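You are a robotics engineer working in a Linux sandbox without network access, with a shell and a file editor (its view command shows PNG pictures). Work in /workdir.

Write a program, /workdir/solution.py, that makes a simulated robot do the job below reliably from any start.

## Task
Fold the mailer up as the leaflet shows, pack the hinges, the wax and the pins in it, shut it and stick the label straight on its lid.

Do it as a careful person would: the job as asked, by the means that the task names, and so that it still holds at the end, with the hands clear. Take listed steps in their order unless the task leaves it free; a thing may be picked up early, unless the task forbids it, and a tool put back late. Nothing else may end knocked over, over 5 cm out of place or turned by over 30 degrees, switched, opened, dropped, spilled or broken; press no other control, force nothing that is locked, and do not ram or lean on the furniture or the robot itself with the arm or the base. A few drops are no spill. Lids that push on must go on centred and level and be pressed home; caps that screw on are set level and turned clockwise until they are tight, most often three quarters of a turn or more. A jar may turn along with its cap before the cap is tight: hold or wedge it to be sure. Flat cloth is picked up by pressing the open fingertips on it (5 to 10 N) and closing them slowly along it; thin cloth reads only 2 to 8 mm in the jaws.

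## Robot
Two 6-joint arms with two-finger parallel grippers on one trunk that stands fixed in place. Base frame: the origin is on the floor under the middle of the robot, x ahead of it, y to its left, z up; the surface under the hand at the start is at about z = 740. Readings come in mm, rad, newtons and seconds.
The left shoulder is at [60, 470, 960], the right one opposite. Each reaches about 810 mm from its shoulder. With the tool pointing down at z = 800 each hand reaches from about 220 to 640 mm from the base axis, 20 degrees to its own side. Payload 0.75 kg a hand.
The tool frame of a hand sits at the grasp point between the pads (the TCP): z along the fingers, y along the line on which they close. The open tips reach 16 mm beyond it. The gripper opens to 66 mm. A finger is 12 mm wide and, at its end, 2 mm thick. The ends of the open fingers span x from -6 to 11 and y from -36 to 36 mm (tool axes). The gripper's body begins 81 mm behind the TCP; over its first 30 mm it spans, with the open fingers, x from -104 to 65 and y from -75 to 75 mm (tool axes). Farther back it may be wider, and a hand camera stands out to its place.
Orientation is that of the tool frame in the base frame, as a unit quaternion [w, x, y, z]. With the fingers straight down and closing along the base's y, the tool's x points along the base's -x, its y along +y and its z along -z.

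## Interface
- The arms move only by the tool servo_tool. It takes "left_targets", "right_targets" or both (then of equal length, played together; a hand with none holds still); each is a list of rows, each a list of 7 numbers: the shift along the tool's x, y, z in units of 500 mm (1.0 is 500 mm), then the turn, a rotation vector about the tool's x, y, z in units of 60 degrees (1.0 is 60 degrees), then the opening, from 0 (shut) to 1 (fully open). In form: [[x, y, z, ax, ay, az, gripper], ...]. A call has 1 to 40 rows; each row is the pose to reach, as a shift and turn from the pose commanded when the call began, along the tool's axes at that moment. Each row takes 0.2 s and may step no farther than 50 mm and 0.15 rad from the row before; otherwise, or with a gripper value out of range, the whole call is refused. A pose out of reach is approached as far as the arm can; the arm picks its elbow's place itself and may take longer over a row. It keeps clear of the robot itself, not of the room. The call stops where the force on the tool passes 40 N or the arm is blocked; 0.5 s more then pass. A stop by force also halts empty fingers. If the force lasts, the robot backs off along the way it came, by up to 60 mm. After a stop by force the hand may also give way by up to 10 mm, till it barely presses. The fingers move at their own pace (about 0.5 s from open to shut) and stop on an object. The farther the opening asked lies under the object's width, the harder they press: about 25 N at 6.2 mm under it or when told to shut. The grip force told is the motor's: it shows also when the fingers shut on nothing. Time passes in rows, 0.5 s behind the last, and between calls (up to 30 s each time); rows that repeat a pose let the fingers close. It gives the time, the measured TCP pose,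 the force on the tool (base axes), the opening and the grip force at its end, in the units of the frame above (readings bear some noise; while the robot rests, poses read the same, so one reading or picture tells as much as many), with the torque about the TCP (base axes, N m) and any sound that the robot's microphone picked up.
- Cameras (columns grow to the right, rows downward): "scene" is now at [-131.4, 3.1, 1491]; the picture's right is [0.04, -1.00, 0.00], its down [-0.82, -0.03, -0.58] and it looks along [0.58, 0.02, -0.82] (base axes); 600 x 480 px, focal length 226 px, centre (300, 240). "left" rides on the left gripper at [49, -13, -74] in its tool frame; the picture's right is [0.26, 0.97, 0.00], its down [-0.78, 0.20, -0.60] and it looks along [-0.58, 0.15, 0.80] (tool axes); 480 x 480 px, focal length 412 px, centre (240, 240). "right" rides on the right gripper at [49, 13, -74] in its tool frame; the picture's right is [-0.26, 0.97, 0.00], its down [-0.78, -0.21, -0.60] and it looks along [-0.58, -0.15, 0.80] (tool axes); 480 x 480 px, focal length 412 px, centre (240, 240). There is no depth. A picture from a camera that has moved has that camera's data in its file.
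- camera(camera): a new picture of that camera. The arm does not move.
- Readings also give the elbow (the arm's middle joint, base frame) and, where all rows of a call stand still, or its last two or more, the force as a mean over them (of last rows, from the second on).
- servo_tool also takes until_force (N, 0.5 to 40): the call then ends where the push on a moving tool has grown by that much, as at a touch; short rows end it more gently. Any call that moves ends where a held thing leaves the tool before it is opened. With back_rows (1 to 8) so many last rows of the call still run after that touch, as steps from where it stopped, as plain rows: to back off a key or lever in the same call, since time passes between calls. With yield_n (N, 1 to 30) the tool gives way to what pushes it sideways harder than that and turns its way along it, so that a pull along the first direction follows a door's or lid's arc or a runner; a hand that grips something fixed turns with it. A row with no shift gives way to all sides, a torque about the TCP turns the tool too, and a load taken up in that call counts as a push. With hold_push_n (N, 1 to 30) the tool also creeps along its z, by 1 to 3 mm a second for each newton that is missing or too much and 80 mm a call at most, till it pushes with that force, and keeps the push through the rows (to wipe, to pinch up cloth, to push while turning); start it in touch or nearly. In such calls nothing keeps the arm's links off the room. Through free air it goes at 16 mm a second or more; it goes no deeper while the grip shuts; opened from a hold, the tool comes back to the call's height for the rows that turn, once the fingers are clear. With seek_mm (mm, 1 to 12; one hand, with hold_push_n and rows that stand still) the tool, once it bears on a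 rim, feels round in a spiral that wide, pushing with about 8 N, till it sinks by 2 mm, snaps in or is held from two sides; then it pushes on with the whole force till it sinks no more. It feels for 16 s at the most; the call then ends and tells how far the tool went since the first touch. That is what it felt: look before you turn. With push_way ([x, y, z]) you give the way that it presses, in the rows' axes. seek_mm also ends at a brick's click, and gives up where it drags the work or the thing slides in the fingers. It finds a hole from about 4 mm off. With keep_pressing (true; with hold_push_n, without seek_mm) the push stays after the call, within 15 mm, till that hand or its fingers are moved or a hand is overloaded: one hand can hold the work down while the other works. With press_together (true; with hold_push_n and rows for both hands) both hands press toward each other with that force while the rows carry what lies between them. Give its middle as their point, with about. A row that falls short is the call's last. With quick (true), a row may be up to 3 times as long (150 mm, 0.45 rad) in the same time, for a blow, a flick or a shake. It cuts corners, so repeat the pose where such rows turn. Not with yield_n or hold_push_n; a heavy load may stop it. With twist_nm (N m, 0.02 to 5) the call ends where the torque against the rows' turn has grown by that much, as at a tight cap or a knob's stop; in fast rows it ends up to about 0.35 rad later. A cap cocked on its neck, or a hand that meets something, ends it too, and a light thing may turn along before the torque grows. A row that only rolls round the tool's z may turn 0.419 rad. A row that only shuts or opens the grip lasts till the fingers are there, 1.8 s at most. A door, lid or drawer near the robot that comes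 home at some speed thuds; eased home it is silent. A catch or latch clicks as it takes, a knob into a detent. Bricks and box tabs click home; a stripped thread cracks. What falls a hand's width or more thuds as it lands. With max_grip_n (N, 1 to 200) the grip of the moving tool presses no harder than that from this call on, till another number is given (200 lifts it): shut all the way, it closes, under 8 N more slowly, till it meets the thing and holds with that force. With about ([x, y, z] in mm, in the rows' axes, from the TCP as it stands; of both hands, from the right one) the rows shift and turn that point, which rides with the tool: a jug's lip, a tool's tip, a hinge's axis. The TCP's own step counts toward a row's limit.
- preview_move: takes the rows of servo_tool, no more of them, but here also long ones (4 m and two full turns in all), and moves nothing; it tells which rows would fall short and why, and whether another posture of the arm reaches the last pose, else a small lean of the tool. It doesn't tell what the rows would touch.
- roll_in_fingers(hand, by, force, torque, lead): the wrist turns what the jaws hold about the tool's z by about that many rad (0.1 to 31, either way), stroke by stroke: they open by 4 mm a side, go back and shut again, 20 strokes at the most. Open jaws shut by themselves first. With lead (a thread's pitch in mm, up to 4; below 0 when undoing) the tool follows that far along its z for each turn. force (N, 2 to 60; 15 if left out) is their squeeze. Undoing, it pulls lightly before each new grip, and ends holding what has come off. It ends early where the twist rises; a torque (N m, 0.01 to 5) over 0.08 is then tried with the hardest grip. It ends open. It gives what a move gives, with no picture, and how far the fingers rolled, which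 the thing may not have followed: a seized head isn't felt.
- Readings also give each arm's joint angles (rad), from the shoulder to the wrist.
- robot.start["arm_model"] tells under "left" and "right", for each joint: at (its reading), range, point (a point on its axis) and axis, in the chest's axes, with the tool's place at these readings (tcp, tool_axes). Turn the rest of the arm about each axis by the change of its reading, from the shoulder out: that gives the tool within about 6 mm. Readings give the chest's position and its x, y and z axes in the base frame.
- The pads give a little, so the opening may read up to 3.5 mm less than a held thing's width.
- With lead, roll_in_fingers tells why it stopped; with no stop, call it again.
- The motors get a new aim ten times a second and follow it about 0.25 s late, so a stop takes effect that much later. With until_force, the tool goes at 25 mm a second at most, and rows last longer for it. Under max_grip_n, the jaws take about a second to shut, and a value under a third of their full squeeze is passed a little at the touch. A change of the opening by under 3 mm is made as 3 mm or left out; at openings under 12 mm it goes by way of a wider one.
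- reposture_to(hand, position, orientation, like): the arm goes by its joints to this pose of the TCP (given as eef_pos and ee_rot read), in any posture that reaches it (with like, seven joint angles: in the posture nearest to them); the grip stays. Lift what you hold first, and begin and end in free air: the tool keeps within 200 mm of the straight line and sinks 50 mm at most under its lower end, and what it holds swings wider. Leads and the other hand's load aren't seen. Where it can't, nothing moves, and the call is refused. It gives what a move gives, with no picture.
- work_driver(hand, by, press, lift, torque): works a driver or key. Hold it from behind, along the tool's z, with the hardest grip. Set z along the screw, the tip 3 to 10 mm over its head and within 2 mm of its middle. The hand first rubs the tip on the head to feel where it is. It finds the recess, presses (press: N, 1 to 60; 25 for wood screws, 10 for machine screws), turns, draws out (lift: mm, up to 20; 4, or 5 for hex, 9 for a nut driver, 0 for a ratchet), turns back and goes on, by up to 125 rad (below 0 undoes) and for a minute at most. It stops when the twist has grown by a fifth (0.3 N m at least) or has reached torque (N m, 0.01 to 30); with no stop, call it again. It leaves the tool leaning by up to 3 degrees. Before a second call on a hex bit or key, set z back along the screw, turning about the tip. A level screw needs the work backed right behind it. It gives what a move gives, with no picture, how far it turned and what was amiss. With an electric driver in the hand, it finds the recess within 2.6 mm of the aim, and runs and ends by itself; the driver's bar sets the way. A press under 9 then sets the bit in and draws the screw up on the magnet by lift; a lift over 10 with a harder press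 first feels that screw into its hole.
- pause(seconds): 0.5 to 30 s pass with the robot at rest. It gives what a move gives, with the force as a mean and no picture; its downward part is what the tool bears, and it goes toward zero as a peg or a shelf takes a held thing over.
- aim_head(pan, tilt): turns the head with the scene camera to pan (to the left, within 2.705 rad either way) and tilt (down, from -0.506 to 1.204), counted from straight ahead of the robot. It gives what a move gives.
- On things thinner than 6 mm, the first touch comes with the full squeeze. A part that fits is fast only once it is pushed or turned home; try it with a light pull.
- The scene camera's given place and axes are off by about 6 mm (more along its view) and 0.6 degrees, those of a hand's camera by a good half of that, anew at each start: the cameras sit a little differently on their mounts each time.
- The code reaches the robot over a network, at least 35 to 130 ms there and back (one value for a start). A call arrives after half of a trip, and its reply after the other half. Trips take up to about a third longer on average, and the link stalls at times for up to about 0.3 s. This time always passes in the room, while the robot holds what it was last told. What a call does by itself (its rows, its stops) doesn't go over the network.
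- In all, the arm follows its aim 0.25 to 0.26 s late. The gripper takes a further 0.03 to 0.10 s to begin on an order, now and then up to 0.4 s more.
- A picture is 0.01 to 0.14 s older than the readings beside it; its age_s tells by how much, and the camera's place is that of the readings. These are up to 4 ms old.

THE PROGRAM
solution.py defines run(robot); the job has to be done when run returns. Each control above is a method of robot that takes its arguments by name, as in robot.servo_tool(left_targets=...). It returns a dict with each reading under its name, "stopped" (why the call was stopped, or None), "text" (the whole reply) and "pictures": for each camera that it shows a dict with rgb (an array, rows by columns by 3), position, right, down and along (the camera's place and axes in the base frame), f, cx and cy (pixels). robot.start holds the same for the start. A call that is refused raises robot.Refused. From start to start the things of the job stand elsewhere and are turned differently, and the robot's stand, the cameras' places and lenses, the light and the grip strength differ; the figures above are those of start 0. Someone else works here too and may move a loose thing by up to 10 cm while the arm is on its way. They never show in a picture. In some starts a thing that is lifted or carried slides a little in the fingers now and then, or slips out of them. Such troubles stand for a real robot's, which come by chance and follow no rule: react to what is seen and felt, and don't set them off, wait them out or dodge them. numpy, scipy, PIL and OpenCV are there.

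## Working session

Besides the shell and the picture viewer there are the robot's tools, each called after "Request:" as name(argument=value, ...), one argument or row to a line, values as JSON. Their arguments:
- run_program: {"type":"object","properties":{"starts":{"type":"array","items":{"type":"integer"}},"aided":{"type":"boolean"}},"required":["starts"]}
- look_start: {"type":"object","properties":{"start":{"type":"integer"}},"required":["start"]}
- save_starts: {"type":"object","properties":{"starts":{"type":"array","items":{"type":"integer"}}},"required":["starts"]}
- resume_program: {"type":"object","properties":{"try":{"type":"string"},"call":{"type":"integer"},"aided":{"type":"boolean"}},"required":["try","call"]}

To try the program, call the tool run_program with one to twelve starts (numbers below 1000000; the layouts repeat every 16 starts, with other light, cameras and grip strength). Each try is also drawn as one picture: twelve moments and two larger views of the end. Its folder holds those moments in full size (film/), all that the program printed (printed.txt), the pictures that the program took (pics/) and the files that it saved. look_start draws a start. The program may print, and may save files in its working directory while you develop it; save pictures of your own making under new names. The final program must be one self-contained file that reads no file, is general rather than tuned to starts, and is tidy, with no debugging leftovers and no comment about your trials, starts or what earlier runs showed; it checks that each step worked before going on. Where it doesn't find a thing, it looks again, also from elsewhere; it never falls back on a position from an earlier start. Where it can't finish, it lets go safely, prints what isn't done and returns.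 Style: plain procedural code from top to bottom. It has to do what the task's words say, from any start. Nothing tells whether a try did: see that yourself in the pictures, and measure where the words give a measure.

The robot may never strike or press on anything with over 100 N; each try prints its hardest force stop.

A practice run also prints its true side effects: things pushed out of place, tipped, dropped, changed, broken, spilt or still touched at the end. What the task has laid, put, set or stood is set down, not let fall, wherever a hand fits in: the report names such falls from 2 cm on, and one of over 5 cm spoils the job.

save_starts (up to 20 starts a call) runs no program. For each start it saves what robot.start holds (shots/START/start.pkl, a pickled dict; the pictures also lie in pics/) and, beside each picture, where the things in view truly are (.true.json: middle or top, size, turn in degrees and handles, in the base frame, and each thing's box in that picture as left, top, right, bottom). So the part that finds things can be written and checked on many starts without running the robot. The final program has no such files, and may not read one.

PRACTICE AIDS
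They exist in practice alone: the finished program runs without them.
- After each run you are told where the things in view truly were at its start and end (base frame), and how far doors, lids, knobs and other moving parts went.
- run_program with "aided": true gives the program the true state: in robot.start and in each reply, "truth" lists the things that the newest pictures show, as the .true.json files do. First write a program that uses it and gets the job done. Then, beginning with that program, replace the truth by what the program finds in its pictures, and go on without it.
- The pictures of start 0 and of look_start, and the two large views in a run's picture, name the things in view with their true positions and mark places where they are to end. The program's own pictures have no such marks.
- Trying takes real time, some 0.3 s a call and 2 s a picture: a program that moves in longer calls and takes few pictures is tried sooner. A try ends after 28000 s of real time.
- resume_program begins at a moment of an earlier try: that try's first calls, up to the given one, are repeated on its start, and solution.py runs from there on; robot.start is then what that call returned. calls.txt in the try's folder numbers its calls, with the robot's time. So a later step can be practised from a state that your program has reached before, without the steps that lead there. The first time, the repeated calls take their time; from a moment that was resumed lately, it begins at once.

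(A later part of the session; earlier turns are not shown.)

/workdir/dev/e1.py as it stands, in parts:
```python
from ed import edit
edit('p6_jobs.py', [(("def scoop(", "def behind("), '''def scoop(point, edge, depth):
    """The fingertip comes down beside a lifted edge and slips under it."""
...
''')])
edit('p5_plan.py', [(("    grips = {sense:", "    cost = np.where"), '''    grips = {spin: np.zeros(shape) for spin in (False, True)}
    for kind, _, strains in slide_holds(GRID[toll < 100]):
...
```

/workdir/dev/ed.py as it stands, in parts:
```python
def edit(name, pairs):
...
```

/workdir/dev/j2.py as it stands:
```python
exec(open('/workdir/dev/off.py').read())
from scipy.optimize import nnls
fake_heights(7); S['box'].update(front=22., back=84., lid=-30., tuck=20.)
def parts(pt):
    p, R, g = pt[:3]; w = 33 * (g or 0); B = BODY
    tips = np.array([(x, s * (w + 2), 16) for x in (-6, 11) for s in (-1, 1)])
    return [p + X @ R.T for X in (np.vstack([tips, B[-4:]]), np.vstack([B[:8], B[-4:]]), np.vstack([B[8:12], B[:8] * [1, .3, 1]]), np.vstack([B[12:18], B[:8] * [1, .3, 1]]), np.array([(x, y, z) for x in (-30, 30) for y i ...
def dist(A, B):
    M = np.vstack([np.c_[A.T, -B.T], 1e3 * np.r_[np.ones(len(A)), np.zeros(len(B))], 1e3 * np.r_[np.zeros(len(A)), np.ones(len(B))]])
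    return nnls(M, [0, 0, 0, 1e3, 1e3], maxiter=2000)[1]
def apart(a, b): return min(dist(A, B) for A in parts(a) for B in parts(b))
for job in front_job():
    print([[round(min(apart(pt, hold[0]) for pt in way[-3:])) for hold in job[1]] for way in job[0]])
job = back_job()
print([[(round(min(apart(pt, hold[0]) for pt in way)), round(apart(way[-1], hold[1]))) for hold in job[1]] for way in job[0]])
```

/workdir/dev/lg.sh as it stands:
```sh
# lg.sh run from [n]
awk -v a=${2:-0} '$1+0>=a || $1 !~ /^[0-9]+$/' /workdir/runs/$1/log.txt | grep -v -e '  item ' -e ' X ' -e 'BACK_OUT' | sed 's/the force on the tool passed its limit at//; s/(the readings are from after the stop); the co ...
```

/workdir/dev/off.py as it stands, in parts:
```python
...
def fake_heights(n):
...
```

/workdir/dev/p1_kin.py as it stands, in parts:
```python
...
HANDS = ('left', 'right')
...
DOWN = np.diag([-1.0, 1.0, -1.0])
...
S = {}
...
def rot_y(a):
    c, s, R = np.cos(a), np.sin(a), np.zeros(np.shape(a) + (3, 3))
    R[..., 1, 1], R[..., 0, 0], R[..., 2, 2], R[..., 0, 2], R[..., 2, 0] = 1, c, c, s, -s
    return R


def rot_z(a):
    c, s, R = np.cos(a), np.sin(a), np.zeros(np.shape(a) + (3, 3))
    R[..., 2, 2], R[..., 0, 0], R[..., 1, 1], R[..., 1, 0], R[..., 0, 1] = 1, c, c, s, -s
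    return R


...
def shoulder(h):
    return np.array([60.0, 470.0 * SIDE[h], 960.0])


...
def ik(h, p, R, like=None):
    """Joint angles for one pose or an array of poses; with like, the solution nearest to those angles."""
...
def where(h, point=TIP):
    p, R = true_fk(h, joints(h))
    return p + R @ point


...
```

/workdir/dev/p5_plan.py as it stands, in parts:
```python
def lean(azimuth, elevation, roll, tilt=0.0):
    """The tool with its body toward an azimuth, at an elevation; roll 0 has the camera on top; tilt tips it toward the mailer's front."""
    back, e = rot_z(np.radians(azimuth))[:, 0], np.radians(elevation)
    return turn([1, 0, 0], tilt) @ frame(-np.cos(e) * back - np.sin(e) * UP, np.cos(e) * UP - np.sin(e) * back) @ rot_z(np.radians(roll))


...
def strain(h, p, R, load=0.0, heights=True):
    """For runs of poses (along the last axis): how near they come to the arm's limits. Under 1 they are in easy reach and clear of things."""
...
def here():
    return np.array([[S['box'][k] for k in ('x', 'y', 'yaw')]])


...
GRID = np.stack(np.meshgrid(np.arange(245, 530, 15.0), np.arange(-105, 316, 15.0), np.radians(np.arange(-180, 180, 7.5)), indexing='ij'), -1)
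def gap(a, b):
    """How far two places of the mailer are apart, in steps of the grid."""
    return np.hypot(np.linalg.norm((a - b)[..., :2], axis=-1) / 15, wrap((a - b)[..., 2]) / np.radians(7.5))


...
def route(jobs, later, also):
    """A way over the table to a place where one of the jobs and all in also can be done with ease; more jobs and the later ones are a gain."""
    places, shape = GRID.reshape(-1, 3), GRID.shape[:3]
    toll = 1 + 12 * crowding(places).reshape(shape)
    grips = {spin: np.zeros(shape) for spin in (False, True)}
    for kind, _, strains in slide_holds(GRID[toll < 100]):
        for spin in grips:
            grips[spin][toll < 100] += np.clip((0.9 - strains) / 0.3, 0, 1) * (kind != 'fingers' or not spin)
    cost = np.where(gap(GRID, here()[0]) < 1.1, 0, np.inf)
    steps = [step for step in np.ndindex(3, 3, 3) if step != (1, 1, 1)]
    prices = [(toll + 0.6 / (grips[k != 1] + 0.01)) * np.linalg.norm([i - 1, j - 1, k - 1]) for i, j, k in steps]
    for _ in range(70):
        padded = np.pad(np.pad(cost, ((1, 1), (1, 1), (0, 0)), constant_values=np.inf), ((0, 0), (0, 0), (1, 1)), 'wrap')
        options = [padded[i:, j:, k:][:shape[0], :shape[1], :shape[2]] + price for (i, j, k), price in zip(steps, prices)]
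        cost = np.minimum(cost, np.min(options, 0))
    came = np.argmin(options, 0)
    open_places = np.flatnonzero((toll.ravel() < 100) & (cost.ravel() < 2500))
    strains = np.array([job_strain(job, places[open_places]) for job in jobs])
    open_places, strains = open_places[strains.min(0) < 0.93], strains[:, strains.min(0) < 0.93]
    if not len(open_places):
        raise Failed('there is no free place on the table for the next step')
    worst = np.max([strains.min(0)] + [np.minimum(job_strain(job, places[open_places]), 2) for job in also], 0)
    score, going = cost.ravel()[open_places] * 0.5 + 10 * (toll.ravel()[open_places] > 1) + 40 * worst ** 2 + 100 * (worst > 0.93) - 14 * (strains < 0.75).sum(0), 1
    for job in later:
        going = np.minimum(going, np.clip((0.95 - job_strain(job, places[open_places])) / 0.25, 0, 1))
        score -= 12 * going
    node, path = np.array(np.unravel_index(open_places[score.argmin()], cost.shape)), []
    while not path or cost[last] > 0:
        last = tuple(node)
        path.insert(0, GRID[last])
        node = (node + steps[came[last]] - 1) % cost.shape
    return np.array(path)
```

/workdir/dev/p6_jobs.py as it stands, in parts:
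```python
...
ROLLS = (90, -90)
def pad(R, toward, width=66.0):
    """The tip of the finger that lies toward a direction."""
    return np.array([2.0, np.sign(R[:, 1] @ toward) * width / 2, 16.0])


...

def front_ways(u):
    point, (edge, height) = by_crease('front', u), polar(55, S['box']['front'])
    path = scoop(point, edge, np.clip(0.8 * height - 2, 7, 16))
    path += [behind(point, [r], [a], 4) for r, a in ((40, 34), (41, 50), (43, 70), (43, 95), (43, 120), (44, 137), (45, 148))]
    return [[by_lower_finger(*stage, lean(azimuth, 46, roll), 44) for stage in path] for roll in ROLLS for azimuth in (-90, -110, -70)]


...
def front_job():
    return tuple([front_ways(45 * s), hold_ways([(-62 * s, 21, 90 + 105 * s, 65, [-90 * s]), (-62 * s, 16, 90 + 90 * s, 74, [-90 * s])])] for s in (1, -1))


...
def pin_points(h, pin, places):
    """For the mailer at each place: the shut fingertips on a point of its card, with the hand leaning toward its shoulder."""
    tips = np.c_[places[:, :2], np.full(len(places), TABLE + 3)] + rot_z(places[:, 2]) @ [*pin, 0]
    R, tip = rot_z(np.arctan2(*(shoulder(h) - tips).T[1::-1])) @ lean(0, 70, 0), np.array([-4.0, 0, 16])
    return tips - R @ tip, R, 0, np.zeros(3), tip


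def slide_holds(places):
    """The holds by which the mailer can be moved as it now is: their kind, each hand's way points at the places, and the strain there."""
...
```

```bash
cd /workdir/dev; cat off.py ed.py mk.sh; cat > /tmp/a.py <<'E'
exec(open('/workdir/dev/off.py').read())
np.set_printoptions(precision=2, suppress=True, linewidth=200)
fake_heights(7); S['trained']=['left','right']
print(S['box']['x'],S['box']['y'],S['box']['yaw'])
pl=here()
for h in HANDS:
  for pin in [(122,-28),(-122,-28),(118,78),(-118,78)]:
    p,R,*_=pin_points(h,pin,pl)
    print(h,pin,p,ik(h,p,R),strain(h,p[:,None],R[:,None]))
E
python /tmp/a.py
```

```text
import pickle, sys, time, json, glob
exec(open('/workdir/solution.py').read())
from PIL import Image
class Fake:
    Refused = KeyboardInterrupt
    def __init__(s, n): s.start = pickle.load(open(f'/workdir/shots/{n}/start.pkl', 'rb')); s.pics = s.start['pictures']
    def camera(s, camera): return dict(s.start, pictures=s.pics)
def true_things(n): return {t['name']: t for c in ('left', 'right', 'scene') for t in json.load(open(f'/workdir/shots/{n}/pics/000_{c}.true.json'))['things']}
def fake_heights(n):
    begin(Fake(n)); T = S['T'] = true_things(n); m = T['mailer']
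    S['box'] = dict({k: 0.0 for k in PANELS}, x=m['centre'][0], y=m['centre'][1], yaw=np.radians(m['yaw']))
    view = look('scene'); map_things(view); H = np.zeros(MAP_X.shape, np.float32)
    def put(c, size, yaw, h):
        P = np.array([(a * size[0] / 2, b * size[1] / 2, 0) for a, b in ((1, 1), (1, -1), (-1, -1), (-1, 1))]) @ rot_z(np.radians(yaw)).T + [c[0], c[1], 0]
        cv2.fillPoly(H, [np.round(cells(P)).astype(np.int32)], h)
    table, card = table_and_card(view)
    for k in ('hinges', 'wax', 'pins'): put(T[k]['centre'], T[k]['size'], T[k]['yaw'], T[k]['size'][2])
    L = T['label']; d = rot_z(np.radians(L['yaw']))[:, 1]
    put(L['centre'] + 48 * d, (120, 118), L['yaw'], 76); put(L['centre'], (90, 70), L['yaw'], 76)
    white = cv2.morphologyEx(((from_above(view, view['light']) > 140) & ~table & ~card & (MAP_X > 560) & (H == 0) & (np.abs(MAP_Y - 100) < 420)).astype(np.uint8), cv2.MORPH_OPEN, np.ones((3, 3)))
    k, lab, st, _ = cv2.connectedComponentsWithStats(white)
    for i in range(1, k):
        if st[i, 4] > 600:
            hull = cv2.convexHull(np.argwhere(lab == i)[:, ::-1].astype(np.int32)); cv2.fillPoly(H, [hull], 300)
            x0 = MAP_X[lab == i].min()
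            if x0 < 800: H[(MAP_X > x0 + 10) & (MAP_Y > -50) & (MAP_Y < 300)] = 300
    S['heights'] = cv2.dilate(H, disk(2))
    return view
def draw(im, box, col):
    for k, sh in SHAPES.items():
        R, p = placed(k, box); cv2.polylines(im, [np.round(cells(np.c_[sh, np.zeros(len(sh))] @ R.T + p)).astype(np.int32)], True, col, 1)
def montage(tiles, cols=4, name='m.png'):
    while len(tiles) % cols: tiles.append(0 * tiles[0])
    Image.fromarray(np.vstack([np.hstack(tiles[i:i + cols]) for i in range(0, len(tiles), cols)])).save('/workdir/' + name)
def load(f):
    j = json.load(open(f[:-4] + '.json')); rgb = cv2.GaussianBlur(np.asarray(Image.open(f).convert('RGB'), np.float32), (0, 0), 0.7) + 4
    g = (np.array(j['position']), pic_axes(j)); name = f[:-4].split('_')[-1]
    v = dict(name=name, rgb=rgb, f=j['f'], centre=np.array([j['cx'], j['cy']]) - 0.5, given=g, joints=None)
    if name != 'scene':
        R = g[1] @ S['mount'][name][1].T; v['joints'] = ik(name, g[0] - R @ S['mount'][name][0], R)
    return prepared(v)
def overlay(v, box, col=(255, 0, 0), im=None):
    im = np.ascontiguousarray(v['rgb'].clip(0, 255).astype(np.uint8)) if im is None else im
    for k, sh in SHAPES.items():
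        R, p = placed(k, box); cv2.polylines(im, [np.round(project(v, np.c_[sh, np.zeros(len(sh))] @ R.T + p).clip(-3000, 3000) * 16).astype(np.int32)], True, col, 1, cv2.LINE_AA, 4)
    return im
class NoRobot: start = None; Refused = KeyboardInterrupt
def log(*a): print(*a)
def edit(name, pairs):
    s = open('/workdir/dev/' + name).read()
    for a, b in pairs:
        if isinstance(a, tuple):
            i = s.index(a[0]); j = s.index(a[1], i) if a[1] else len(s); s = s[:i] + b + s[j:]
        else:
            assert a in s, (name, a); s = s.replace(a, b)
    open('/workdir/dev/' + name, 'w').write(s)
cd /workdir/dev; cat p[0-9]*_*.py dbg.py ${1:-t1.py} > ../solution.py
365.0 29.0 -1.8675022996339325
left (122, -28) [[301.86 -77.92 759.4 ]] [[ 1.16  0.9   1.2  -0.    0.69 -3.14]] [1.45]
left (-122, -28) [[372.69 155.07 759.4 ]] [[0.79 0.52 2.   0.   0.27 3.14]] [1.45]
left (118, 78) [[ 404.21 -105.18  759.4 ]] [[ 1.03  1.28  0.42 -0.    1.09 -3.14]] [1.45]
left (-118, 78) [[472.78 120.15 759.4 ]] [[ 0.7   0.73  1.55 -0.    0.51 -3.14]] [1.45]
right (122, -28) [[301.65 -80.94 759.4 ]] [[ 1.01  0.55  1.94  0.    0.31 -3.14]] [9.]
right (-122, -28) [[373.12 152.32 759.4 ]] [[ 1.1   1.39  0.2  -0.    1.2  -3.14]] [1.64]
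right (118, 78) [[ 403.91 -107.89  759.4 ]] [[ 0.81  0.63  1.75 -0.    0.4  -3.14]] [1.45]
right (-118, 78) [[473.11 117.64 759.4 ]] [[ 0.96  1.39  0.2  -0.    1.2  -3.14]] [2.]
```

```bash
cd /workdir/dev; cat > /tmp/e.py <<'E'
import sys; sys.path.insert(0,'/workdir/dev')
from ed import edit
edit('p6_jobs.py', [("""    R, tip = rot_z(np.arctan2(*(shoulder(h) - tips).T[1::-1])) @ lean(0, 70, 0), np.array([-4.0, 0, 16])
""", """    x, y, _ = (tips - shoulder(h)).T
    R, tip = rot_z(np.arctan2(y, x)) @ rot_y(-np.interp(np.hypot(x, y), (450, 650), (0.1, 0.5))) @ DOWN, np.array([8.0, 0, 16])
"""),
("def front_ways(u):", "def front_ways(u, roll):"),
("lean(azimuth, 46, roll), 44) for stage in path] for roll in ROLLS for azimuth", "lean(azimuth, 46, roll), 44) for stage in path] for azimuth"),
("front_ways(45 * s)", "front_ways(45 * s, -90 * s)")])
E
python /tmp/e.py; sh mk.sh; python /tmp/a.py; python j2.py; (python sim.py 7 2 8 9 0 1 3 4 > s1.txt &  python sim.py 13 10 5 6 11 12 14 15 > s2.txt; wait); cat s1.txt s2.txt
```

```text
365.0 29.0 -1.8675022996339325
left (122, -28) [[303.   -80.5  760.85]] [[ 1.16  0.88  1.25  0.    0.61 -0.  ]] [0.35]
left (-122, -28) [[378.38 149.34 759.72]] [[ 0.79  0.61  1.75 -0.    0.68  0.  ]] [0.22]
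left (118, 78) [[ 404.76 -106.09  760.88]] [[1.03 1.1  0.83 0.   0.71 0.  ]] [0.97]
left (-118, 78) [[476.51 116.99 760.61]] [[ 0.7   0.77  1.46 -0.    0.63  0.  ]] [0.3]
right (122, -28) [[305.74 -74.35 759.84]] [[ 1.01  0.63  1.7  -0.    0.69  0.  ]] [0.21]
right (-122, -28) [[373.6  153.27 760.88]] [[ 1.1   1.31  0.41 -0.    0.92  0.  ]] [1.31]
right (118, 78) [[ 408.28 -103.3   760.28]] [[ 0.81  0.7   1.58  0.    0.66 -0.  ]] [0.26]
right (-118, 78) [[473.72 118.51 760.88]] [[ 0.96  1.41  0.2  -0.    1.03  0.  ]] [1.59]
[[39, 33], [16, 19], [47, 30]]
[[39, 33], [47, 30], [16, 19]]
[[(47, 22), (47, 22), (44, 18), (44, 18), (44, 18), (44, 18)], [(45, 14), (45, 15), (41, 12), (41, 12), (45, 18), (45, 18)], [(44, 15), (44, 14), (45, 18), (45, 18), (40, 12), (40, 12)], [(47, 22), (47, 22), (44, 18), (44, 18), (44, 18), (44, 18)], [(44, 14), (44, 15), (40, 12), (40, 12), (45, 18), (45, 18)], [(45, 15), (45, 14), (45, 18), (45, 18), (41, 12), (41, 12)]]
7 5s 1 v517/435 pinL7 p~(395,30,0) FAILED no hand can slide the mailer on
2 41s 12 v824/73 p~(395,60,-173) v520 pinL5 p~(410,75,173) pinR6 p~(395,60,-143) p~(395,45,-53) p>(380,45,-8) bacL3 froR4 j>(380,30,-105) pinR5 j>(395,0,-68) pinL3 j>(410,45,-90) earL5 earL5 j~(395,30,23) j>(380,15,83) earL3 earL5 squL0 rolR7 rolL9 j>(395,150,150) pack winR8 winR8 j>(380,0,53) tucR4 tucR4 preR1 lab5 <moL5
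8 2s 1 v856/0 p~(455,135,-38) FAILED no hand can slide the mailer on
9 8s 3 v967/95 p~(365,15,38) v466 p~(380,45,30) pinL6 p~(395,60,8) FAILED no hand can slide the mailer on
0 43s 10 v938/287 pinL9 p~(410,15,8) pinL7 p>(365,75,-8) bacL5 froR6 j>(380,30,-105) pinR5 j>(365,15,-83) pinL7 earL7 j>(380,15,83) earL3 earL5 j~(395,60,-173) j>(350,45,-105) earL2 squL0 rolL7 j~(380,-45,105) rolL8 j>(395,150,150) pack winR8 winR8 j>(380,15,38) tucR7 tucR5 preR3 lab7 <moL4
1 46s 12 v1086/59 p~(365,120,-113) p~(365,105,-173) v413 pinL5 pinR9 p~(365,105,-143) p~(380,75,-60) p>(380,75,-15) bacL5 froR4 j>(380,30,-105) pinR5 j>(395,15,-68) pinL4 j>(410,60,-90) earL7 earL7 j~(395,30,23) j>(380,15,83) earL3 earL5 squL0 rolR7 rolL9 j>(395,150,150) pack winR8 winR8 j>(380,0,53) tucR4 tucR4 preR1 lab5 <moL5
3 52s 14 v884/124 p~(440,75,45) p>(410,45,23) pinL5 p~(410,45,0) p>(410,120,-113) pinL3 p>(365,90,-15) bacL6 froR6 j>(455,60,-38) pinL4 j>(320,75,-90) pinR7 earL6 j~(365,30,-15) j>(395,15,75) earL2 earL7 j~(365,45,-23) j>(350,45,-105) earL2 squL0 rolL7 j>(365,-30,90) rolL4 j>(395,150,150) pack winR8 winR8 j>(380,15,45) tucR5 tucR6 preR3 lab5 <moL5
4 6s 2 v605/378 p~(395,15,8) p>(380,60,23) pinL6 FAILED no hand can slide the mailer on
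13 12s 4 v929/144 p~(395,45,15) pinL6 p~(365,75,-23) p~(365,75,-113) pinL5 p~(395,30,-8) FAILED no hand can slide the mailer on
10 43s 16 v978/9 p>(410,-15,38) v487 pinL5 p~(425,90,-15) p~(425,105,-30) p>(425,135,-113) pinL3 p>(410,60,-15) bacL6 j~(395,75,90) j~(410,30,-173) froL3 j>(380,30,-105) pinR5 j>(470,60,-53) pinL3 j>(380,60,-98) earL4 earL4 j>(380,45,83) earL4 earL4 squL0 j>(395,225,90) rolR6 j>(365,-15,83) rolL5 j>(410,135,150) pack winR8 winR8 j~(410,30,-75) j>(410,15,-38) tucL5 tucR11 preR1 lab8 <moL8
5 34s 11 v668/123 pinL5 p~(440,120,165) p~(440,90,105) p>(395,45,23) pinL6 bacL6 froR6 j>(395,0,53) pinR3 j>(410,15,120) pinL3 j>(365,30,75) earL1 earL3 j~(395,30,-75) j>(380,15,-98) earL5 earL4 squL0 rolL6 j>(365,-30,90) rolL4 j>(395,150,150) pack winR8 winR8 j>(395,0,45) tucR5 tucR5 preR2 lab4 <moL4
6 39s 11 v942/102 pinL6 p~(410,15,8) pinL7 p>(425,45,23) bacL9 froR9 j>(425,-30,38) pinR3 j>(425,30,120) pinL3 j>(350,60,-105) earL3 earL2 j~(395,75,120) j>(380,75,83) earL7 earL7 squL0 j>(380,240,90) rolR6 j>(350,0,83) rolL5 j>(395,150,150) pack winR8 winR8 j>(365,30,45) tucR5 tucR6 preR3 lab3 <moL3
11 46s 17 v1073/3 f~(380,90,-38) p~(365,15,-8) v350 p>(410,15,23) pinL5 p~(395,60,-23) p~(380,105,-120) pinL3 p~(425,15,0) p>(425,15,15) bacL5 froR4 j>(455,60,-38) pinL4 j~(425,75,75) j>(425,30,120) pinL3 j>(350,75,-105) earL4 earL4 j~(410,15,150) j>(455,-15,90) earL6 earL6 squR0 j>(440,90,105) rolR4 j>(350,15,90) rolL7 j>(395,150,150) pack winR8 winR8 j>(365,30,-30) tucL6 tucR9 preR1 lab7 <moL5
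12 7s 4 v1098/53 p~(365,135,-150) p~(365,135,-165) p~(365,135,-180) f>(365,90,-180) v503 pinL7 pinR7 FAILED no hand can slide the mailer on
14 40s 12 v1074/124 pinL9 p>(395,150,-128) pinL3 p>(365,120,-23) bacL8 froR8 j>(380,30,-105) pinR5 j>(365,15,-83) pinL7 earL7 j~(365,60,8) j>(380,15,83) earL3 earL5 j~(395,30,8) j~(365,60,-98) j>(350,45,-105) earL2 squL0 rolL7 j~(380,-30,98) rolL6 j>(395,150,150) pack winR8 winR8 j>(365,30,45) tucR5 tucR6 preR3 lab3 <moL3
15 2s 2 v943/61 p~(365,45,-23) p~(365,15,-8) v348 FAILED no hand can slide the mailer on
```

```bash
cd /workdir/dev; cat > /tmp/e.py <<'E'
import sys; sys.path.insert(0,'/workdir/dev')
from ed import edit
edit('p5_plan.py', [(("    grips = {spin: np.zeros(shape)", "    came = np.argmin"), """    steps = [step for step in np.ndindex(3, 3, 3) if step != (1, 1, 1)]

    def neighbours(values, outside):
        padded = np.pad(np.pad(values, ((1, 1), (1, 1), (0, 0)), constant_values=outside), ((0, 0), (0, 0), (1, 1)), 'wrap')
        return np.array([padded[i:, j:, k:][:shape[0], :shape[1], :shape[2]] for i, j, k in steps])

    grips, turning = 0, np.array([k != 1 for _, _, k in steps])[:, None, None, None]
    for kind, _, strains in slide_holds(GRID[toll < 100]):
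        grip = np.zeros(shape, np.float32)
        grip[toll < 100] = np.clip((0.95 - strains) / 0.3, 0, 1)
        grips = grips + np.minimum(grip, neighbours(grip, 0)) * ((kind != 'fingers') | ~turning)
    prices = (toll + 0.6 / (grips + 0.002)) * np.linalg.norm(np.array(steps) - 1, axis=1)[:, None, None, None]
    cost = np.where(gap(GRID, here()[0]) < 1.1, 0, np.inf)
    for _ in range(70):
        options = neighbours(cost, np.inf) + prices
        cost = np.minimum(cost, options.min(0))
""")])
E
python /tmp/e.py; sh mk.sh; (python sim.py 7 8 9 4 > s1.txt &  python sim.py 13 12 15 10 > s2.txt; wait); cat s1.txt s2.txt
```

```text
7 43s 11 v517/435 pinL7 p~(425,30,-8) p>(410,30,23) pinL5 bacL6 froR6 j>(425,-30,38) pinR3 j>(365,75,105) pinL6 earR5 j>(395,15,75) earL2 earL7 j~(410,0,-60) j>(425,-15,-105) earL3 squR0 rolL6 j~(395,-60,158) j>(395,-60,90) rolL3 j>(395,150,150) pack winR8 winR8 j>(380,0,53) tucR4 tucR4 preR1 lab5 <moL5
8 13s 8 v856/0 p~(455,135,-38) f~(470,120,-30) p~(455,0,23) v277 pinL5 p~(470,90,-30) f~(455,135,-38) p>(455,165,-105) pinL3 p~(500,195,-180) p~(515,195,143) FAILED no hand can slide the mailer on
9 49s 16 v967/95 p~(380,60,30) f>(365,0,30) v502 pinL6 p~(380,75,-23) p>(395,120,-120) pinL3 p>(350,120,-30) bacL8 froR9 j>(455,60,-38) pinL4 j~(470,105,83) j>(485,90,128) pinL3 j>(350,60,-105) earL3 earL2 j~(395,90,113) j>(380,75,83) earL7 earL7 squL0 j>(380,240,90) rolR6 j>(350,15,83) rolL7 j>(395,150,150) pack winR8 winR8 j~(365,15,-75) j>(365,15,-38) tucL4 tucR8 preR0 lab5 <moL5
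4 44s 15 v605/378 p~(410,15,8) p>(380,60,23) pinL6 p~(395,60,8) p~(380,75,-23) p~(365,75,-113) pinL5 p>(365,105,-15) bacL7 froR6 j>(455,60,-38) pinL4 j>(350,60,-98) pinR7 earL4 j>(350,60,-105) earL2 j~(395,60,128) j>(380,60,83) earL6 earL6 squL0 j>(395,225,90) rolR6 j>(350,-15,90) rolL4 j>(395,150,150) pack winR8 winR8 j>(380,15,45) tucR5 tucR6 preR3 lab5 <moL5
13 44s 15 v929/144 p~(395,45,15) pinL6 p~(350,75,-60) p>(365,75,-120) pinL3 p~(365,30,-38) p~(410,15,0) p>(395,45,23) bacL6 froR6 j>(380,15,53) pinR3 j>(425,30,120) pinL3 j>(350,60,-105) earL3 earL2 j~(395,60,128) j>(380,45,83) earL4 earL4 squL0 j>(395,225,90) rolR6 j>(350,-15,90) rolL4 j>(395,150,150) pack winR8 winR8 j>(350,30,-30) tucL6 tucR8 preR1 lab4 <moL4
12 44s 16 v1098/53 p~(365,135,-150) p~(365,135,-165) p~(365,135,-180) f>(365,90,-180) v503 pinL7 pinR7 f~(395,105,-173) p~(395,105,-150) p~(365,90,-60) p>(365,90,-15) bacL6 froR6 j>(380,30,-105) pinR5 j>(455,45,-60) pinL3 j>(350,60,-105) earL3 earL2 j~(395,60,128) j>(380,30,83) earL3 earL4 squL0 rolR6 j>(380,-45,90) rolL4 j>(395,150,150) pack winR8 winR8 j>(365,15,45) tucR6 tucR4 preR3 lab7 <moL4
15 30s 18 v943/61 p~(335,120,-135) p~(365,90,-173) v471 pinL5 p~(365,120,150) pinR8 p~(365,90,-173) p~(320,105,-83) p~(365,75,-23) p>(365,90,-8) bacL7 froR6 j>(410,30,-60) pinL4 j~(365,-15,165) j>(395,0,128) pinL3 j>(380,30,68) earL1 j>(380,45,90) earL6 j>(380,135,98) earR6 j~(365,30,-120) earL4 squL0 j>(335,45,-98) rolL7 j>(350,-15,90) rolL4 j>(395,150,150) pack winR8 winR8 j>(380,0,53) tucR4 tucR4 preR1 lab5 <moL5
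10 43s 15 v978/9 p>(410,-15,38) v487 pinL5 p~(425,105,-15) p>(425,135,-113) pinL3 p>(410,60,-15) bacL6 j~(395,75,90) j~(410,30,-173) froL3 j>(380,30,-105) pinR5 j>(470,60,-53) pinL3 j>(380,60,-98) earL4 earL4 j>(380,45,83) earL4 earL4 squL0 j>(395,225,90) rolR6 j>(365,-15,83) rolL5 j>(410,135,150) pack winR8 winR8 j~(410,15,-75) j>(410,15,-38) tucL5 tucR11 preR1 lab8 <moL8
```

Request:
run_program(
  starts=[7,0,2,5],
  aided=true,
)

```text
start 7: the program ran to its end; ended at 1172 s after 438 calls; force stops 1, the hardest at 45 N; side effects: none; picture: runs/110_start7/film.png
truly, at the start (base frame, mm): mailer middle [365.0, 29.0, 741.0], turned -107.0 degrees; hinges middle [320.0, 397.0, 753.0], turned -41.0 degrees; mailer inside top [369.0, 28.0, 743.0], turned -107.0 degrees; wax middle [482.0, 465.0, 750.0], turned -83.0 degrees; pins middle [619.0, 186.0, 752.0], turned 80.0 degrees; label middle [417.0, -301.0, 815.0], turned -75.0 degrees; mailer left inner wall middle [420.0, 207.0, 741.0], turned to 0.0 degrees (shut 90.0, open 0.0); mailer left wall top middle [411.0, 179.0, 741.0], turned to 0.0 degrees (shut 90.0, open 0.0); mailer left front ear middle [324.0, 166.0, 741.0], turned to -0.0 degrees (shut 90.0, open 0.0); mailer left outer wall middle [402.0, 149.0, 741.0], turned to -0.0 degrees (shut 90.0, open 0.0); mailer right front ear middle [253.0, -61.0, 741.0], turned to -0.0 degrees (shut 90.0, open 0.0); mailer right outer wall middle [327.0, -92.0, 741.0], turned to -0.0 degrees (shut 90.0, open 0.0); mailer front wall middle [287.0, 53.0, 741.0], turned to 0.0 degrees (shut 90.0, open 0.0); mailer right wall top middle [318.0, -121.0, 741.0], turned to 0.0 degrees (shut 90.0, open 0.0); mailer left back ear middle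 [477.0, 118.0, 741.0], turned to 0.0 degrees (shut 90.0, open 0.0); mailer right inner wall middle [309.0, -150.0, 741.0], turned to 0.0 degrees (shut 90.0, open 0.0)
truly, at the end (base frame, mm): mailer middle [375.0, 6.0, 742.0], turned -20.0 degrees; hinges middle [528.0, 582.0, 753.0], turned 0.0 degrees; mailer inside top [376.0, 9.0, 743.0], turned -20.0 degrees; wax middle [401.0, 575.0, 750.0], turned 180.0 degrees; pins middle [619.0, 186.0, 752.0], turned 80.0 degrees; label middle [417.0, -301.0, 815.0], turned -75.0 degrees; label feeder middle [464.0, -288.0, 777.0], turned -75.0 degrees; mailer left lid wing middle [329.0, 190.0, 776.0], turned to 0.1 degrees (shut 90.0, open 0.0); mailer tuck flap middle [453.0, 216.0, 807.0], turned to 21.0 degrees (shut 90.0, open 0.0)
truly, parts that move: mailer left inner wall turns from 90 (shut) to 0 (open) degrees: 0 at the start, 0 to 0 on the way, 0 at the end; mailer left wall top turns from 90 (shut) to 0 (open) degrees: 0 at the start, 0 to 0.2 on the way, 0.2 at the end; mailer left front ear turns from 90 (shut) to 0 (open) degrees: -0 at the start, -0 to -0 on the way, 0 at the end; mailer left outer wall turns from 90 (shut) to 0 (open) degrees: -0 at the start, -0 to 0.2 on the way, 0 at the end; mailer right front ear turns from 90 (shut) to 0 (open) degrees: -0 at the start, -0 to -0 on the way, -0 at the end; mailer right outer wall turns from 90 (shut) to 0 (open) degrees: -0 at the start, -0 to 0.3 on the way, 0.2 at the end; mailer front wall turns from 90 (shut) to 0 (open) degrees: 0 at the start, 0 to 38.7 on the way, 18.2 at the end; mailer right wall top turns from 90 (shut) to 0 (open) degrees: 0 at the start, 0 to 0.4 on the way, 0.3 at the end
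Not done, from this step on: the back wall does not stand

start 0: the program ran to its end; ended at 1751 s after 667 calls; force stops 1, the hardest at 40 N; side effects: none; picture: runs/110_start0/film.png
truly, at the start (base frame, mm): mailer middle [345.0, 48.0, 741.0], turned -8.0 degrees; hinges middle [341.0, 455.0, 753.0], turned 104.0 degrees; mailer inside top [345.0, 52.0, 743.0], turned -8.0 degrees; wax middle [566.0, 404.0, 750.0], turned 119.0 degrees; pins middle [239.0, 336.0, 752.0], turned 27.0 degrees; label middle [502.0, -200.0, 815.0], turned -127.0 degrees; mailer front wall middle [333.0, -33.0, 741.0], turned to 0.0 degrees (shut 90.0, open 0.0); mailer left front ear middle [216.0, -14.0, 741.0], turned to -0.0 degrees (shut 90.0, open 0.0); mailer left outer wall middle [220.0, 66.0, 741.0], turned to -0.0 degrees (shut 90.0, open 0.0); mailer tuck flap middle [380.0, 283.0, 741.0], turned to -0.0 degrees (shut 90.0, open 0.0); mailer right front ear middle [450.0, -49.0, 741.0], turned to -0.0 degrees (shut 90.0, open 0.0); mailer back wall middle [357.0, 128.0, 741.0], turned to -0.0 degrees (shut 90.0, open 0.0); mailer left back ear middle [239.0, 144.0, 741.0], turned to 0.0 degrees (shut 90.0, open 0.0); mailer right outer wall middle [469.0, 29.0, 741.0], turned to -0.0 degrees (shut 90.0, open 0.0); mailer lid middle [368.0, 207.0, 741.0], turned to -0.0 degrees (shut 90.0, open 0.0); mailer left lid wing middle [263.0, 224.0, 741.0], turned to 0.0 degrees (shut 90.0, open 0.0)
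truly, at the end (base frame, mm): mailer middle [379.0, 62.0, 742.0], turned -24.0 degrees; hinges middle [398.0, 624.0, 753.0], turned 180.0 degrees; mailer inside top [381.0, 66.0, 743.0], turned -24.0 degrees; wax middle [282.0, 625.0, 750.0], turned 180.0 degrees; pins middle [531.0, 628.0, 752.0], turned -180.0 degrees; label middle [502.0, -200.0, 815.0], turned -127.0 degrees; mailer left lid wing middle [344.0, 248.0, 778.0], turned to 0.0 degrees (shut 90.0, open 0.0); mailer tuck flap middle [469.0, 266.0, 810.0], turned to 22.0 degrees (shut 90.0, open 0.0); mailer left back ear middle [302.0, 182.0, 751.0], turned to 0.0 degrees (shut 90.0, open 0.0)
truly, parts that move: mailer front wall turns from 90 (shut) to 0 (open) degrees: 0 at the start, -0.1 to 43.2 on the way, 20.4 at the end; mailer left front ear turns from 90 (shut) to 0 (open) degrees: -0 at the start, -1.8 to -0 on the way, -1.2 at the end; mailer left outer wall turns from 90 (shut) to 0 (open) degrees: -0 at the start, -0 to 0.1 on the way, 0.1 at the end; mailer tuck flap turns from 90 (shut) to 0 (open) degrees: -0 at the start, -0 to 44.9 on the way, 22 at the end; mailer right front ear turns from 90 (shut) to 0 (open) degrees: -0 at the start, -0 to 0.1 on the way, 0 at the end; mailer back wall turns from 90 (shut) to 0 (open) degrees: -0 at the start, -0.2 to 97.8 on the way, 20.8 at the end; mailer left back ear turns from 90 (shut) to 0 (open) degrees: 0 at the start, -0.1 to 0.1 on the way, 0 at the end; mailer right outer wall turns from 90 (shut) to 0 (open) degrees: -0 at the start, -0 to 0.1 on the way, 0.1 at the end
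Not done, from this step on: the back wall does not stand

start 2: the program ran to its end; ended at 1375 s after 522 calls; force stops 1, the hardest at 40 N; side effects: none; picture: runs/110_start2/film.png
truly, at the start (base frame, mm): mailer middle [393.0, 126.0, 741.0], turned -75.0 degrees; hinges middle [579.0, 580.0, 753.0], turned -132.0 degrees; mailer inside top [397.0, 127.0, 743.0], turned -75.0 degrees; wax middle [558.0, 397.0, 750.0], turned 50.0 degrees; pins middle [452.0, 448.0, 752.0], turned 141.0 degrees; label middle [493.0, -284.0, 815.0], turned -55.0 degrees; mailer right front ear middle [347.0, -9.0, 741.0], turned to -0.0 degrees (shut 90.0, open 0.0); mailer front wall middle [315.0, 105.0, 741.0], turned to 0.0 degrees (shut 90.0, open 0.0); mailer right outer wall middle [426.0, 4.0, 741.0], turned to -0.0 degrees (shut 90.0, open 0.0); mailer right wall top middle [434.0, -25.0, 741.0], turned to 0.0 degrees (shut 90.0, open 0.0); mailer right inner wall middle [442.0, -55.0, 741.0], turned to 0.0 degrees (shut 90.0, open 0.0); mailer right back ear middle [501.0, 32.0, 741.0], turned to 0.0 degrees (shut 90.0, open 0.0); mailer left front ear middle [285.0, 220.0, 741.0], turned to -0.0 degrees (shut 90.0, open 0.0); mailer back wall middle [472.0, 147.0, 741.0], turned to -0.0 degrees (shut 90.0, open 0.0); mailer left inner wall middle [344.0, 307.0, 741.0], turned to 0.0 degrees (shut 90.0, open 0.0); mailer left wall top middle [352.0, 277.0, 741.0], turned to 0.0 degrees (shut 90.0, open 0.0)
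truly, at the end (base frame, mm): mailer middle [403.0, 46.0, 742.0], turned -26.0 degrees; hinges middle [579.0, 580.0, 753.0], turned -132.0 degrees; mailer inside top [405.0, 49.0, 743.0], turned -26.0 degrees; wax middle [509.0, 644.0, 750.0], turned 1.0 degrees; pins middle [405.0, 645.0, 752.0], turned -179.0 degrees; label middle [493.0, -284.0, 815.0], turned -55.0 degrees; mailer left lid wing middle [375.0, 231.0, 785.0], turned to 0.0 degrees (shut 90.0, open 0.0); mailer tuck flap middle [500.0, 242.0, 820.0], turned to 19.9 degrees (shut 90.0, open 0.0)
truly, parts that move: mailer right front ear turns from 90 (shut) to 0 (open) degrees: -0 at the start, -0 to -0 on the way, 0 at the end; mailer front wall turns from 90 (shut) to 0 (open) degrees: 0 at the start, 0 to 40.6 on the way, 19.5 at the end; mailer right outer wall turns from 90 (shut) to 0 (open) degrees: -0 at the start, -0.1 to 0.3 on the way, 0.1 at the end; mailer right wall top turns from 90 (shut) to 0 (open) degrees: 0 at the start, 0 to 0.4 on the way, 0.3 at the end; mailer right inner wall turns from 90 (shut) to 0 (open) degrees: 0 at the start, 0 to 0 on the way, 0 at the end; mailer right back ear turns from 90 (shut) to 0 (open) degrees: 0 at the start, -0.1 to 0.1 on the way, 0 at the end; mailer left front ear turns from 90 (shut) to 0 (open) degrees: -0 at the start, -0 to -0 on the way, 0 at the end; mailer back wall turns from 90 (shut) to 0 (open) degrees: -0 at the start, -0.1 to 98.9 on the way, 24.5 at the end
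Not done, from this step on: the back wall does not stand

start 5: the program ran to its end; ended at 1233 s after 452 calls; force stops 2, the hardest at 40 N; side effects: none; picture: runs/110_start5/film.png
truly, at the start (base frame, mm): mailer middle [440.0, 143.0, 741.0], turned -162.0 degrees; hinges middle [358.0, 380.0, 753.0], turned 4.0 degrees; mailer inside top [441.0, 139.0, 743.0], turned -162.0 degrees; wax middle [607.0, 484.0, 750.0], turned -135.0 degrees; pins middle [469.0, 517.0, 752.0], turned -40.0 degrees; label middle [424.0, -258.0, 815.0], turned -106.0 degrees; mailer right inner wall middle [262.0, 84.0, 741.0], turned to -0.0 degrees (shut 90.0, open 0.0); mailer right wall top middle [291.0, 94.0, 741.0], turned to -0.0 degrees (shut 90.0, open 0.0); mailer right back ear middle [352.0, 30.0, 741.0], turned to 0.0 degrees (shut 90.0, open 0.0); mailer right outer wall middle [320.0, 103.0, 741.0], turned to -0.0 degrees (shut 90.0, open 0.0); mailer right lid wing middle [389.0, -45.0, 741.0], turned to 0.0 degrees (shut 90.0, open 0.0); mailer right front ear middle [302.0, 182.0, 741.0], turned to -0.0 degrees (shut 90.0, open 0.0); mailer back wall middle [465.0, 65.0, 741.0], turned to -0.0 degrees (shut 90.0, open 0.0); mailer lid middle [490.0, -11.0, 741.0], turned to -0.0 degrees (shut 90.0, open 0.0); mailer front wall middle [414.0, 220.0, 741.0], turned to 0.0 degrees (shut 90.0, open 0.0); mailer tuck flap middle [514.0, -83.0, 741.0], turned to -0.0 degrees (shut 90.0, open 0.0)
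truly, at the end (base frame, mm): mailer middle [466.0, -19.0, 742.0], turned 14.0 degrees; hinges middle [406.0, 615.0, 753.0], turned 0.0 degrees; mailer inside top [465.0, -15.0, 743.0], turned 14.0 degrees; wax middle [607.0, 484.0, 750.0], turned -135.0 degrees; pins middle [469.0, 517.0, 752.0], turned -40.0 degrees; label middle [424.0, -258.0, 815.0], turned -106.0 degrees; label feeder middle [470.0, -271.0, 777.0], turned -106.0 degrees; mailer tuck flap middle [410.0, 202.0, 796.0], turned to 19.8 degrees (shut 90.0, open 0.0)
truly, parts that move: mailer right inner wall turns from 90 (shut) to 0 (open) degrees: -0 at the start, -0 to -0 on the way, -0 at the end; mailer right wall top turns from 90 (shut) to 0 (open) degrees: -0 at the start, -0 to 0.1 on the way, 0.1 at the end; mailer right back ear turns from 90 (shut) to 0 (open) degrees: 0 at the start, 0 to 0.3 on the way, 0.3 at the end; mailer right outer wall turns from 90 (shut) to 0 (open) degrees: -0 at the start, -0 to 0.2 on the way, 0.2 at the end; mailer right lid wing turns from 90 (shut) to 0 (open) degrees: 0 at the start, -0.3 to 0.1 on the way, -0.3 at the end; mailer right front ear turns from 90 (shut) to 0 (open) degrees: -0 at the start, -0 to -0 on the way, 0 at the end; mailer back wall turns from 90 (shut) to 0 (open) degrees: -0 at the start, -0 to 96.7 on the way, 10.4 at the end; mailer lid turns from 90 (shut) to 0 (open) degrees: -0 at the start, -0.1 to 24 on the way, 6.3 at the end
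Not done, from this step on: the back wall does not stand
```

```bash
cd /workdir; sh dev/lg.sh 110_start7 60; echo; sh dev/lg.sh 110_start0 150
```

```text
 63 grip l 35.4 9.4
 78 shift hinges 0.59 0.00 [530. 584. 770.]
 86 grip l 43.6 9.9
 98 item? hinges 2.8
 115 CALIBRATE right t=249
 150 cal 0.55 [0, 0, 13, 0] [ 0.4 0.6 -0.1 -0.6 -1.3 1.3] [-2.3 1.2 0.4] [-2. -2.1 2.8]
 153 label [ 419.9 -298.3 -74.4] (array([2.9, 2.7]), np.float64(0.6)) 11
 158 seen l [ 1.1 2. -0.3] [1.0, 0.9] (365 29 -107) 
 158 PINCH_UP ['tuck', 'front'] t=368
 158 by left 0.68
 174 seen l [0.2 2.7 0.3] [0.8, 0.9] (367 28 -108) front:18 
 174 PINCH_UP ['tuck'] t=412
 177 route 18 [410. 30. 22.5]
 177 slide pins 8 l r 16/18 [410. 0. 7.5]
 196 end [-6. -2. -2.] [-1. -2. -9.] [-0. 0. -3.] [-1. 2. 0.] [ 1. 6. -12.] [-3. -5. 7.]
 202 seen l [-0. 2.6 -0.6] [0.9, 0.9] (396 34 -18) front:18 
 204 route 6 [410. 30. 22.5]
 204 slide pins 8 l r 4/6 [410. 15. 7.5]
 219 end [-9. -3. -1.] [ -0. -4. -15.] [-3. 4. 8.] [-2. 2. 0.] [ 0. 4. -11.] [6. 3. 4.]
 225 seen l [ 0.1 2.6 -0.3] [0.9, 0.8] (407 20 5) front:18 
 228 route 3 [410. 30. 22.5]
 228 slide pins 18 l r 3/3 [410. 30. 22.5]
 244 end [-9. 3. -1.] [ -2. -1. -15.] [-5. 6. 18.] [ 11. -13. -1.] [ 3. -1. -15.] [-4. -3. 16.]
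 250 seen l [0.1 2.8 0.1] [0.8, 0.9] (414 26 24) front:18 
 250 by left 0.51
 267 seen l [-0.2 2.6 0.4] [0.9, 0.8] (416 25 24) front:18 tuck:21 
 267 FOLD_BACK ['back'] t=667
 267 by left 0.68
 288 stroke 1N l e [ 1 2 -1] F [-3 7 1] g 46 0 (415 24 24) front:18 back:96 lid:10 tuck:26
 291 ! row 5 (left hand): the arm was blocked (hand on something outside); the commanded pose is now the measured one []
 305 seen l [ 0.9 2. -0. ] [0.8, 0.9] (447 -13 15) front:18 back:28 tuck:20 
 305 FOLD_BACK ['back'] t=779
 308 route 6 [365. 45. -7.5]
 308 slide jaws 10 l 6/6 [365. 45. -7.5]
 313 grip l 2.0 17.3
 322 seen l [ 1.3 2.1 -0.5] [0.8, 0.8] (364 43 -7) front:18 back:29 tuck:20 
 322 by left 0.35
 344 stroke 1N l e [2 0 0] F [-6 4 -1] g 44 0 (364 42 -7) front:18 back:99 lid:8 tuck:21
 346 ! row 34 (right hand): 45 N []
 360 seen l [0.6 2.1 0. ] [0.9, 0.7] (367 30 -13) front:18 back:19 tuck:21 
 360 FOLD_BACK ['back'] t=924
 363 route 2 [365. 45. -7.5]
 363 by left 0.51
 383 stroke 2N l e [ 1 1 -1] F [-3 2 2] g 44 0 (366 28 -13) front:18 back:98 lid:8 tuck:21
 385 ! row 35 (left hand): the arm was blocked; the commanded pose is now the measured one []
 399 seen l [-0.3 2.3 0.1] [0.9, 0.8] (372 17 -17) front:18 back:20 tuck:21 
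 399 FOLD_BACK ['back'] t=1034
 402 route 2 [365. 45. -7.5]
 402 by left 0.60
 420 stroke 1N l e [ 1 2 -1] F [-7 4 0] g 44 1 (371 16 -17) front:18 back:98 lid:7 tuck:21
 422 ! row 35 (left hand): the arm was blocked; the commanded pose is now the measured one []
 436 seen l [ 0.7 2.8 -0.6] [0.9, 0.8] (375 6 -20) front:18 back:20 tuck:21 
 438 END t=1150 (375 6 -20) front:18 back:20 tuck:21 ('label', array([ 144.5, -274.1, 75. ]), -55, 0)

 151 cal 0.50 [0, 0, 12, 0] [-0.7 -0. 0.4 3.1 0. 3.6] [ 0.9 -0.8 -1.5] [-2.2 -2.2 5.1]
 154 label [ 499.8 -196.7 -126.7] (array([-2.2, 3.3]), np.float64(0.3)) 4
 159 seen l [-2. 2.5 -0.6] [1.0, 0.9] (345 48 -8) 
 159 PINCH_UP ['tuck', 'front'] t=355
 162 route 26 [380. 15. 157.5]
 162 slide pins 34 l r 6/26 [410. 60. 7.5]
 178 end [-5. 10. -2.] [ -2. 0. -15.] [-4. 5. 17.] [ 3. -2. -0.] [ 3. 6. -12.] [ 1. -4. 8.]
 184 seen l [-1.4 3. -0.6] [1.0, 0.9] (407 59 7) 
 187 route 21 [380. 15. 157.5]
 187 slide pins 28 l r 9/21 [410. 60. 67.5]
 204 end [-12. -3. -1.] [ -2. -2. -15.] [-5. 5. 17.] [ 8. -7. -1.] [ 2. 3. -11.] [ 0. -6. 9.]
 210 seen l [-1.7 2.7 -0.2] [1.0, 0.9] (403 57 62) 
 213 route 13 [380. 15. 157.5]
 213 slide pins 20 l r 6/13 [410. 60. 105.]
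 229 end [-10. 0. -2.] [ -2. -2. -15.] [-4. 6. 16.] [ 6. -6. -1.] [ 2. 3. -11.] [-1. -6. 11.]
 235 seen l [-1.1 4. 0. ] [1.0, 0.9] (409 58 98) 
 238 route 8 [380. 15. 157.5]
 238 slide pins 36 l r 5/8 [395. 45. 135.]
 252 end [-14. -7. -1.] [ -1. -3. -15.] [-5. 3. 14.] [ 7. -16. -1.] [ 3. -2. -15.] [-6. -4. 16.]
 258 seen l [-1.6 3.7 -0.4] [0.9, 0.9] (399 37 131) 
 260 route 4 [380. 15. 157.5]
 260 slide pins 22 l r 2/4 [380. 30. 142.5]
 274 end [-8. -4. -1.] [ 0. -2. -14.] [-1. -1. 1.] [ 5. -5. -1.] [ 3. -0. -13.] [-5. -2. 19.]
 280 seen l [-1.5 3.5 -0.3] [0.9, 0.9] (388 25 142) 
 280 by right 0.48
 296 seen l [-1.2 2.8 -0.4] [0.8, 1.0] (389 26 142) tuck:22 
 296 PINCH_UP ['front'] t=742
 299 route 10 [ 395. 105. -157.5]
 299 slide pins 22 l r 3/10 [395. 60. 150.]
 315 end [-9. 5. -1.] [ -3. -1. -15.] [-2. 7. 15.] [ 2. -0. -1.] [ 2. 0. -9.] [4. 5. 5.]
 321 seen l [-1.1 2.7 0.4] [0.9, 1.0] (394 57 150) tuck:22 
 324 route 8 [ 395. 105. -157.5]
 324 slide fingers 40 l 2/8 [395. 75. 157.5]
 335 end [12. 17. -2.] [ 1. 1. -14.] [-1. 4. 12.]
 340 seen l [-1. 2.2 -0. ] [0.9, 0.9] (402 78 151) tuck:22 
 343 route 7 [ 395. 105. -157.5]
 343 slide pins 36 l r 4/7 [ 410. 90. -180.]
 359 end [-11. -3. -1.] [ -2. -1. -15.] [-4. 0. 11.] [-1. 1. 0.] [ 3. 6. -13.] [ 1. -3. 7.]
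 365 seen l [-0.6 2. -0.1] [0.9, 0.9] (412 91 176) tuck?22 
 368 route 4 [ 395. 105. -157.5]
 368 slide pins 18 l r 4/4 [ 395. 105. -157.5]
 381 end [-6. 5. -2.] [ -2. -0. -15.] [-3. 6. 18.] [ 9. -7. -1.] [ 0. -0. -11.] [ 5. 2. 10.]
 387 seen l [-0.2 2.7 -0. ] [1.0, 0.9] (403 100 -159) tuck:22 
 387 by left 0.37
 403 seen l [-1.6 2.2 0.1] [0.9, 0.9] (404 98 -159) front:6 tuck:22 
 403 PINCH_UP ['front'] t=1008
 403 by left 0.40
 412 ! row 11 (left hand): 40 N []
 421 seen l [-1.4 1.9 0.1] [0.9, 0.9] (404 97 -159) front:8 tuck:22 
 421 PINCH_UP ['front'] t=1047
 421 by left 0.41
 437 seen l [-1.7 2.7 0.3] [0.9, 0.9] (407 93 -159) front:21 tuck:22 
 437 FOLD_BACK ['back'] t=1085
 440 route 21 [365. 60. -7.5]
 440 slide pins 2 l r 14/21 [365. 60. -60.]
 460 end [-8. -3. -1.] [ -1. -5. -15.] [-6. 13. 26.] [ 3. -3. 0.] [ -0. 3. -10.] [ 5. -0. 7.]
 466 seen l [-0.4 3.2 -0.5] [1.0, 1.0] (357 67 -70) front:20 tuck?22 
 469 route 9 [365. 75. -7.5]
 469 slide pins 8 l r 9/9 [365. 75. -7.5]
 486 end [-4. -1. -2.] [ -0. -2. -12.] [ 1. -0. -3.] [1. 1. 0.] [ 4. 7. -13.] [-5. -8. 8.]
 492 seen l [-0.2 3. -0.1] [1.0, 0.9] (388 116 -33) front:20 tuck:22 
 495 route 4 [365. 75. -7.5]
 495 slide pins 8 l r 4/4 [365. 75. -7.5]
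 509 end [-4. -2. -1.] [-1. -2. -9.] [ 1. 0. -4.] [ 5. -2. 0.] [ 6. 3. -14.] [-1. 0. 7.]
 515 seen l [-0.9 3. 0. ] [0.9, 0.9] (382 93 -19) front:20 tuck:22 
 515 by left 0.71
 535 stroke 1N l e [ 0 1 -2] F [-5 3 1] g 43 0 (381 91 -19) front:20 back:95 lid:10 tuck:27
 538 ! row 4 (left hand): the arm was blocked; the commanded pose is now the measured one []
 552 seen l [-0.9 2.7 0.2] [1.0, 0.9] (381 86 -20) front:20 back:31 tuck:19 
 552 FOLD_BACK ['back'] t=1415
 552 by left 0.67
 574 stroke 1N l e [ 0 2 -2] F [-6 2 0] g 44 0 (380 84 -20) front:20 back:98 lid:7 tuck:21
 576 ! row 35 (left hand): the arm was blocked; the commanded pose is now the measured one []
 590 seen l [-0.5 2.9 -0.4] [0.9, 0.9] (380 77 -21) front:20 back:21 tuck:22 
 590 FOLD_BACK ['back'] t=1519
 590 by left 0.73
 612 stroke 2N l e [ 1 2 -1] F [-4 3 1] g 44 0 (379 76 -21) front:20 back:98 lid:7 tuck:22
 614 ! row 35 (left hand): the arm was blocked; the commanded pose is now the measured one []
 628 seen l [0. 2.3 0.3] [0.9, 0.9] (379 69 -23) front:20 back:21 tuck:22 
 628 FOLD_BACK ['back'] t=1627
 628 by left 0.78
 649 stroke 1N l e [-1 1 -1] F [-6 3 0] g 44 0 (378 68 -22) front:20 back:97 lid:8 tuck:22
 651 ! row 35 (left hand): the arm was blocked; the commanded pose is now the measured one []
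 665 seen l [-1.2 2.9 -0. ] [0.9, 0.9] (379 62 -24) front:20 back:21 tuck:22 
 667 END t=1737 (379 62 -24) front:20 back:21 tuck:22 ('label', array([ 218.9, -189.3, 75. ]), -103, 0)
```

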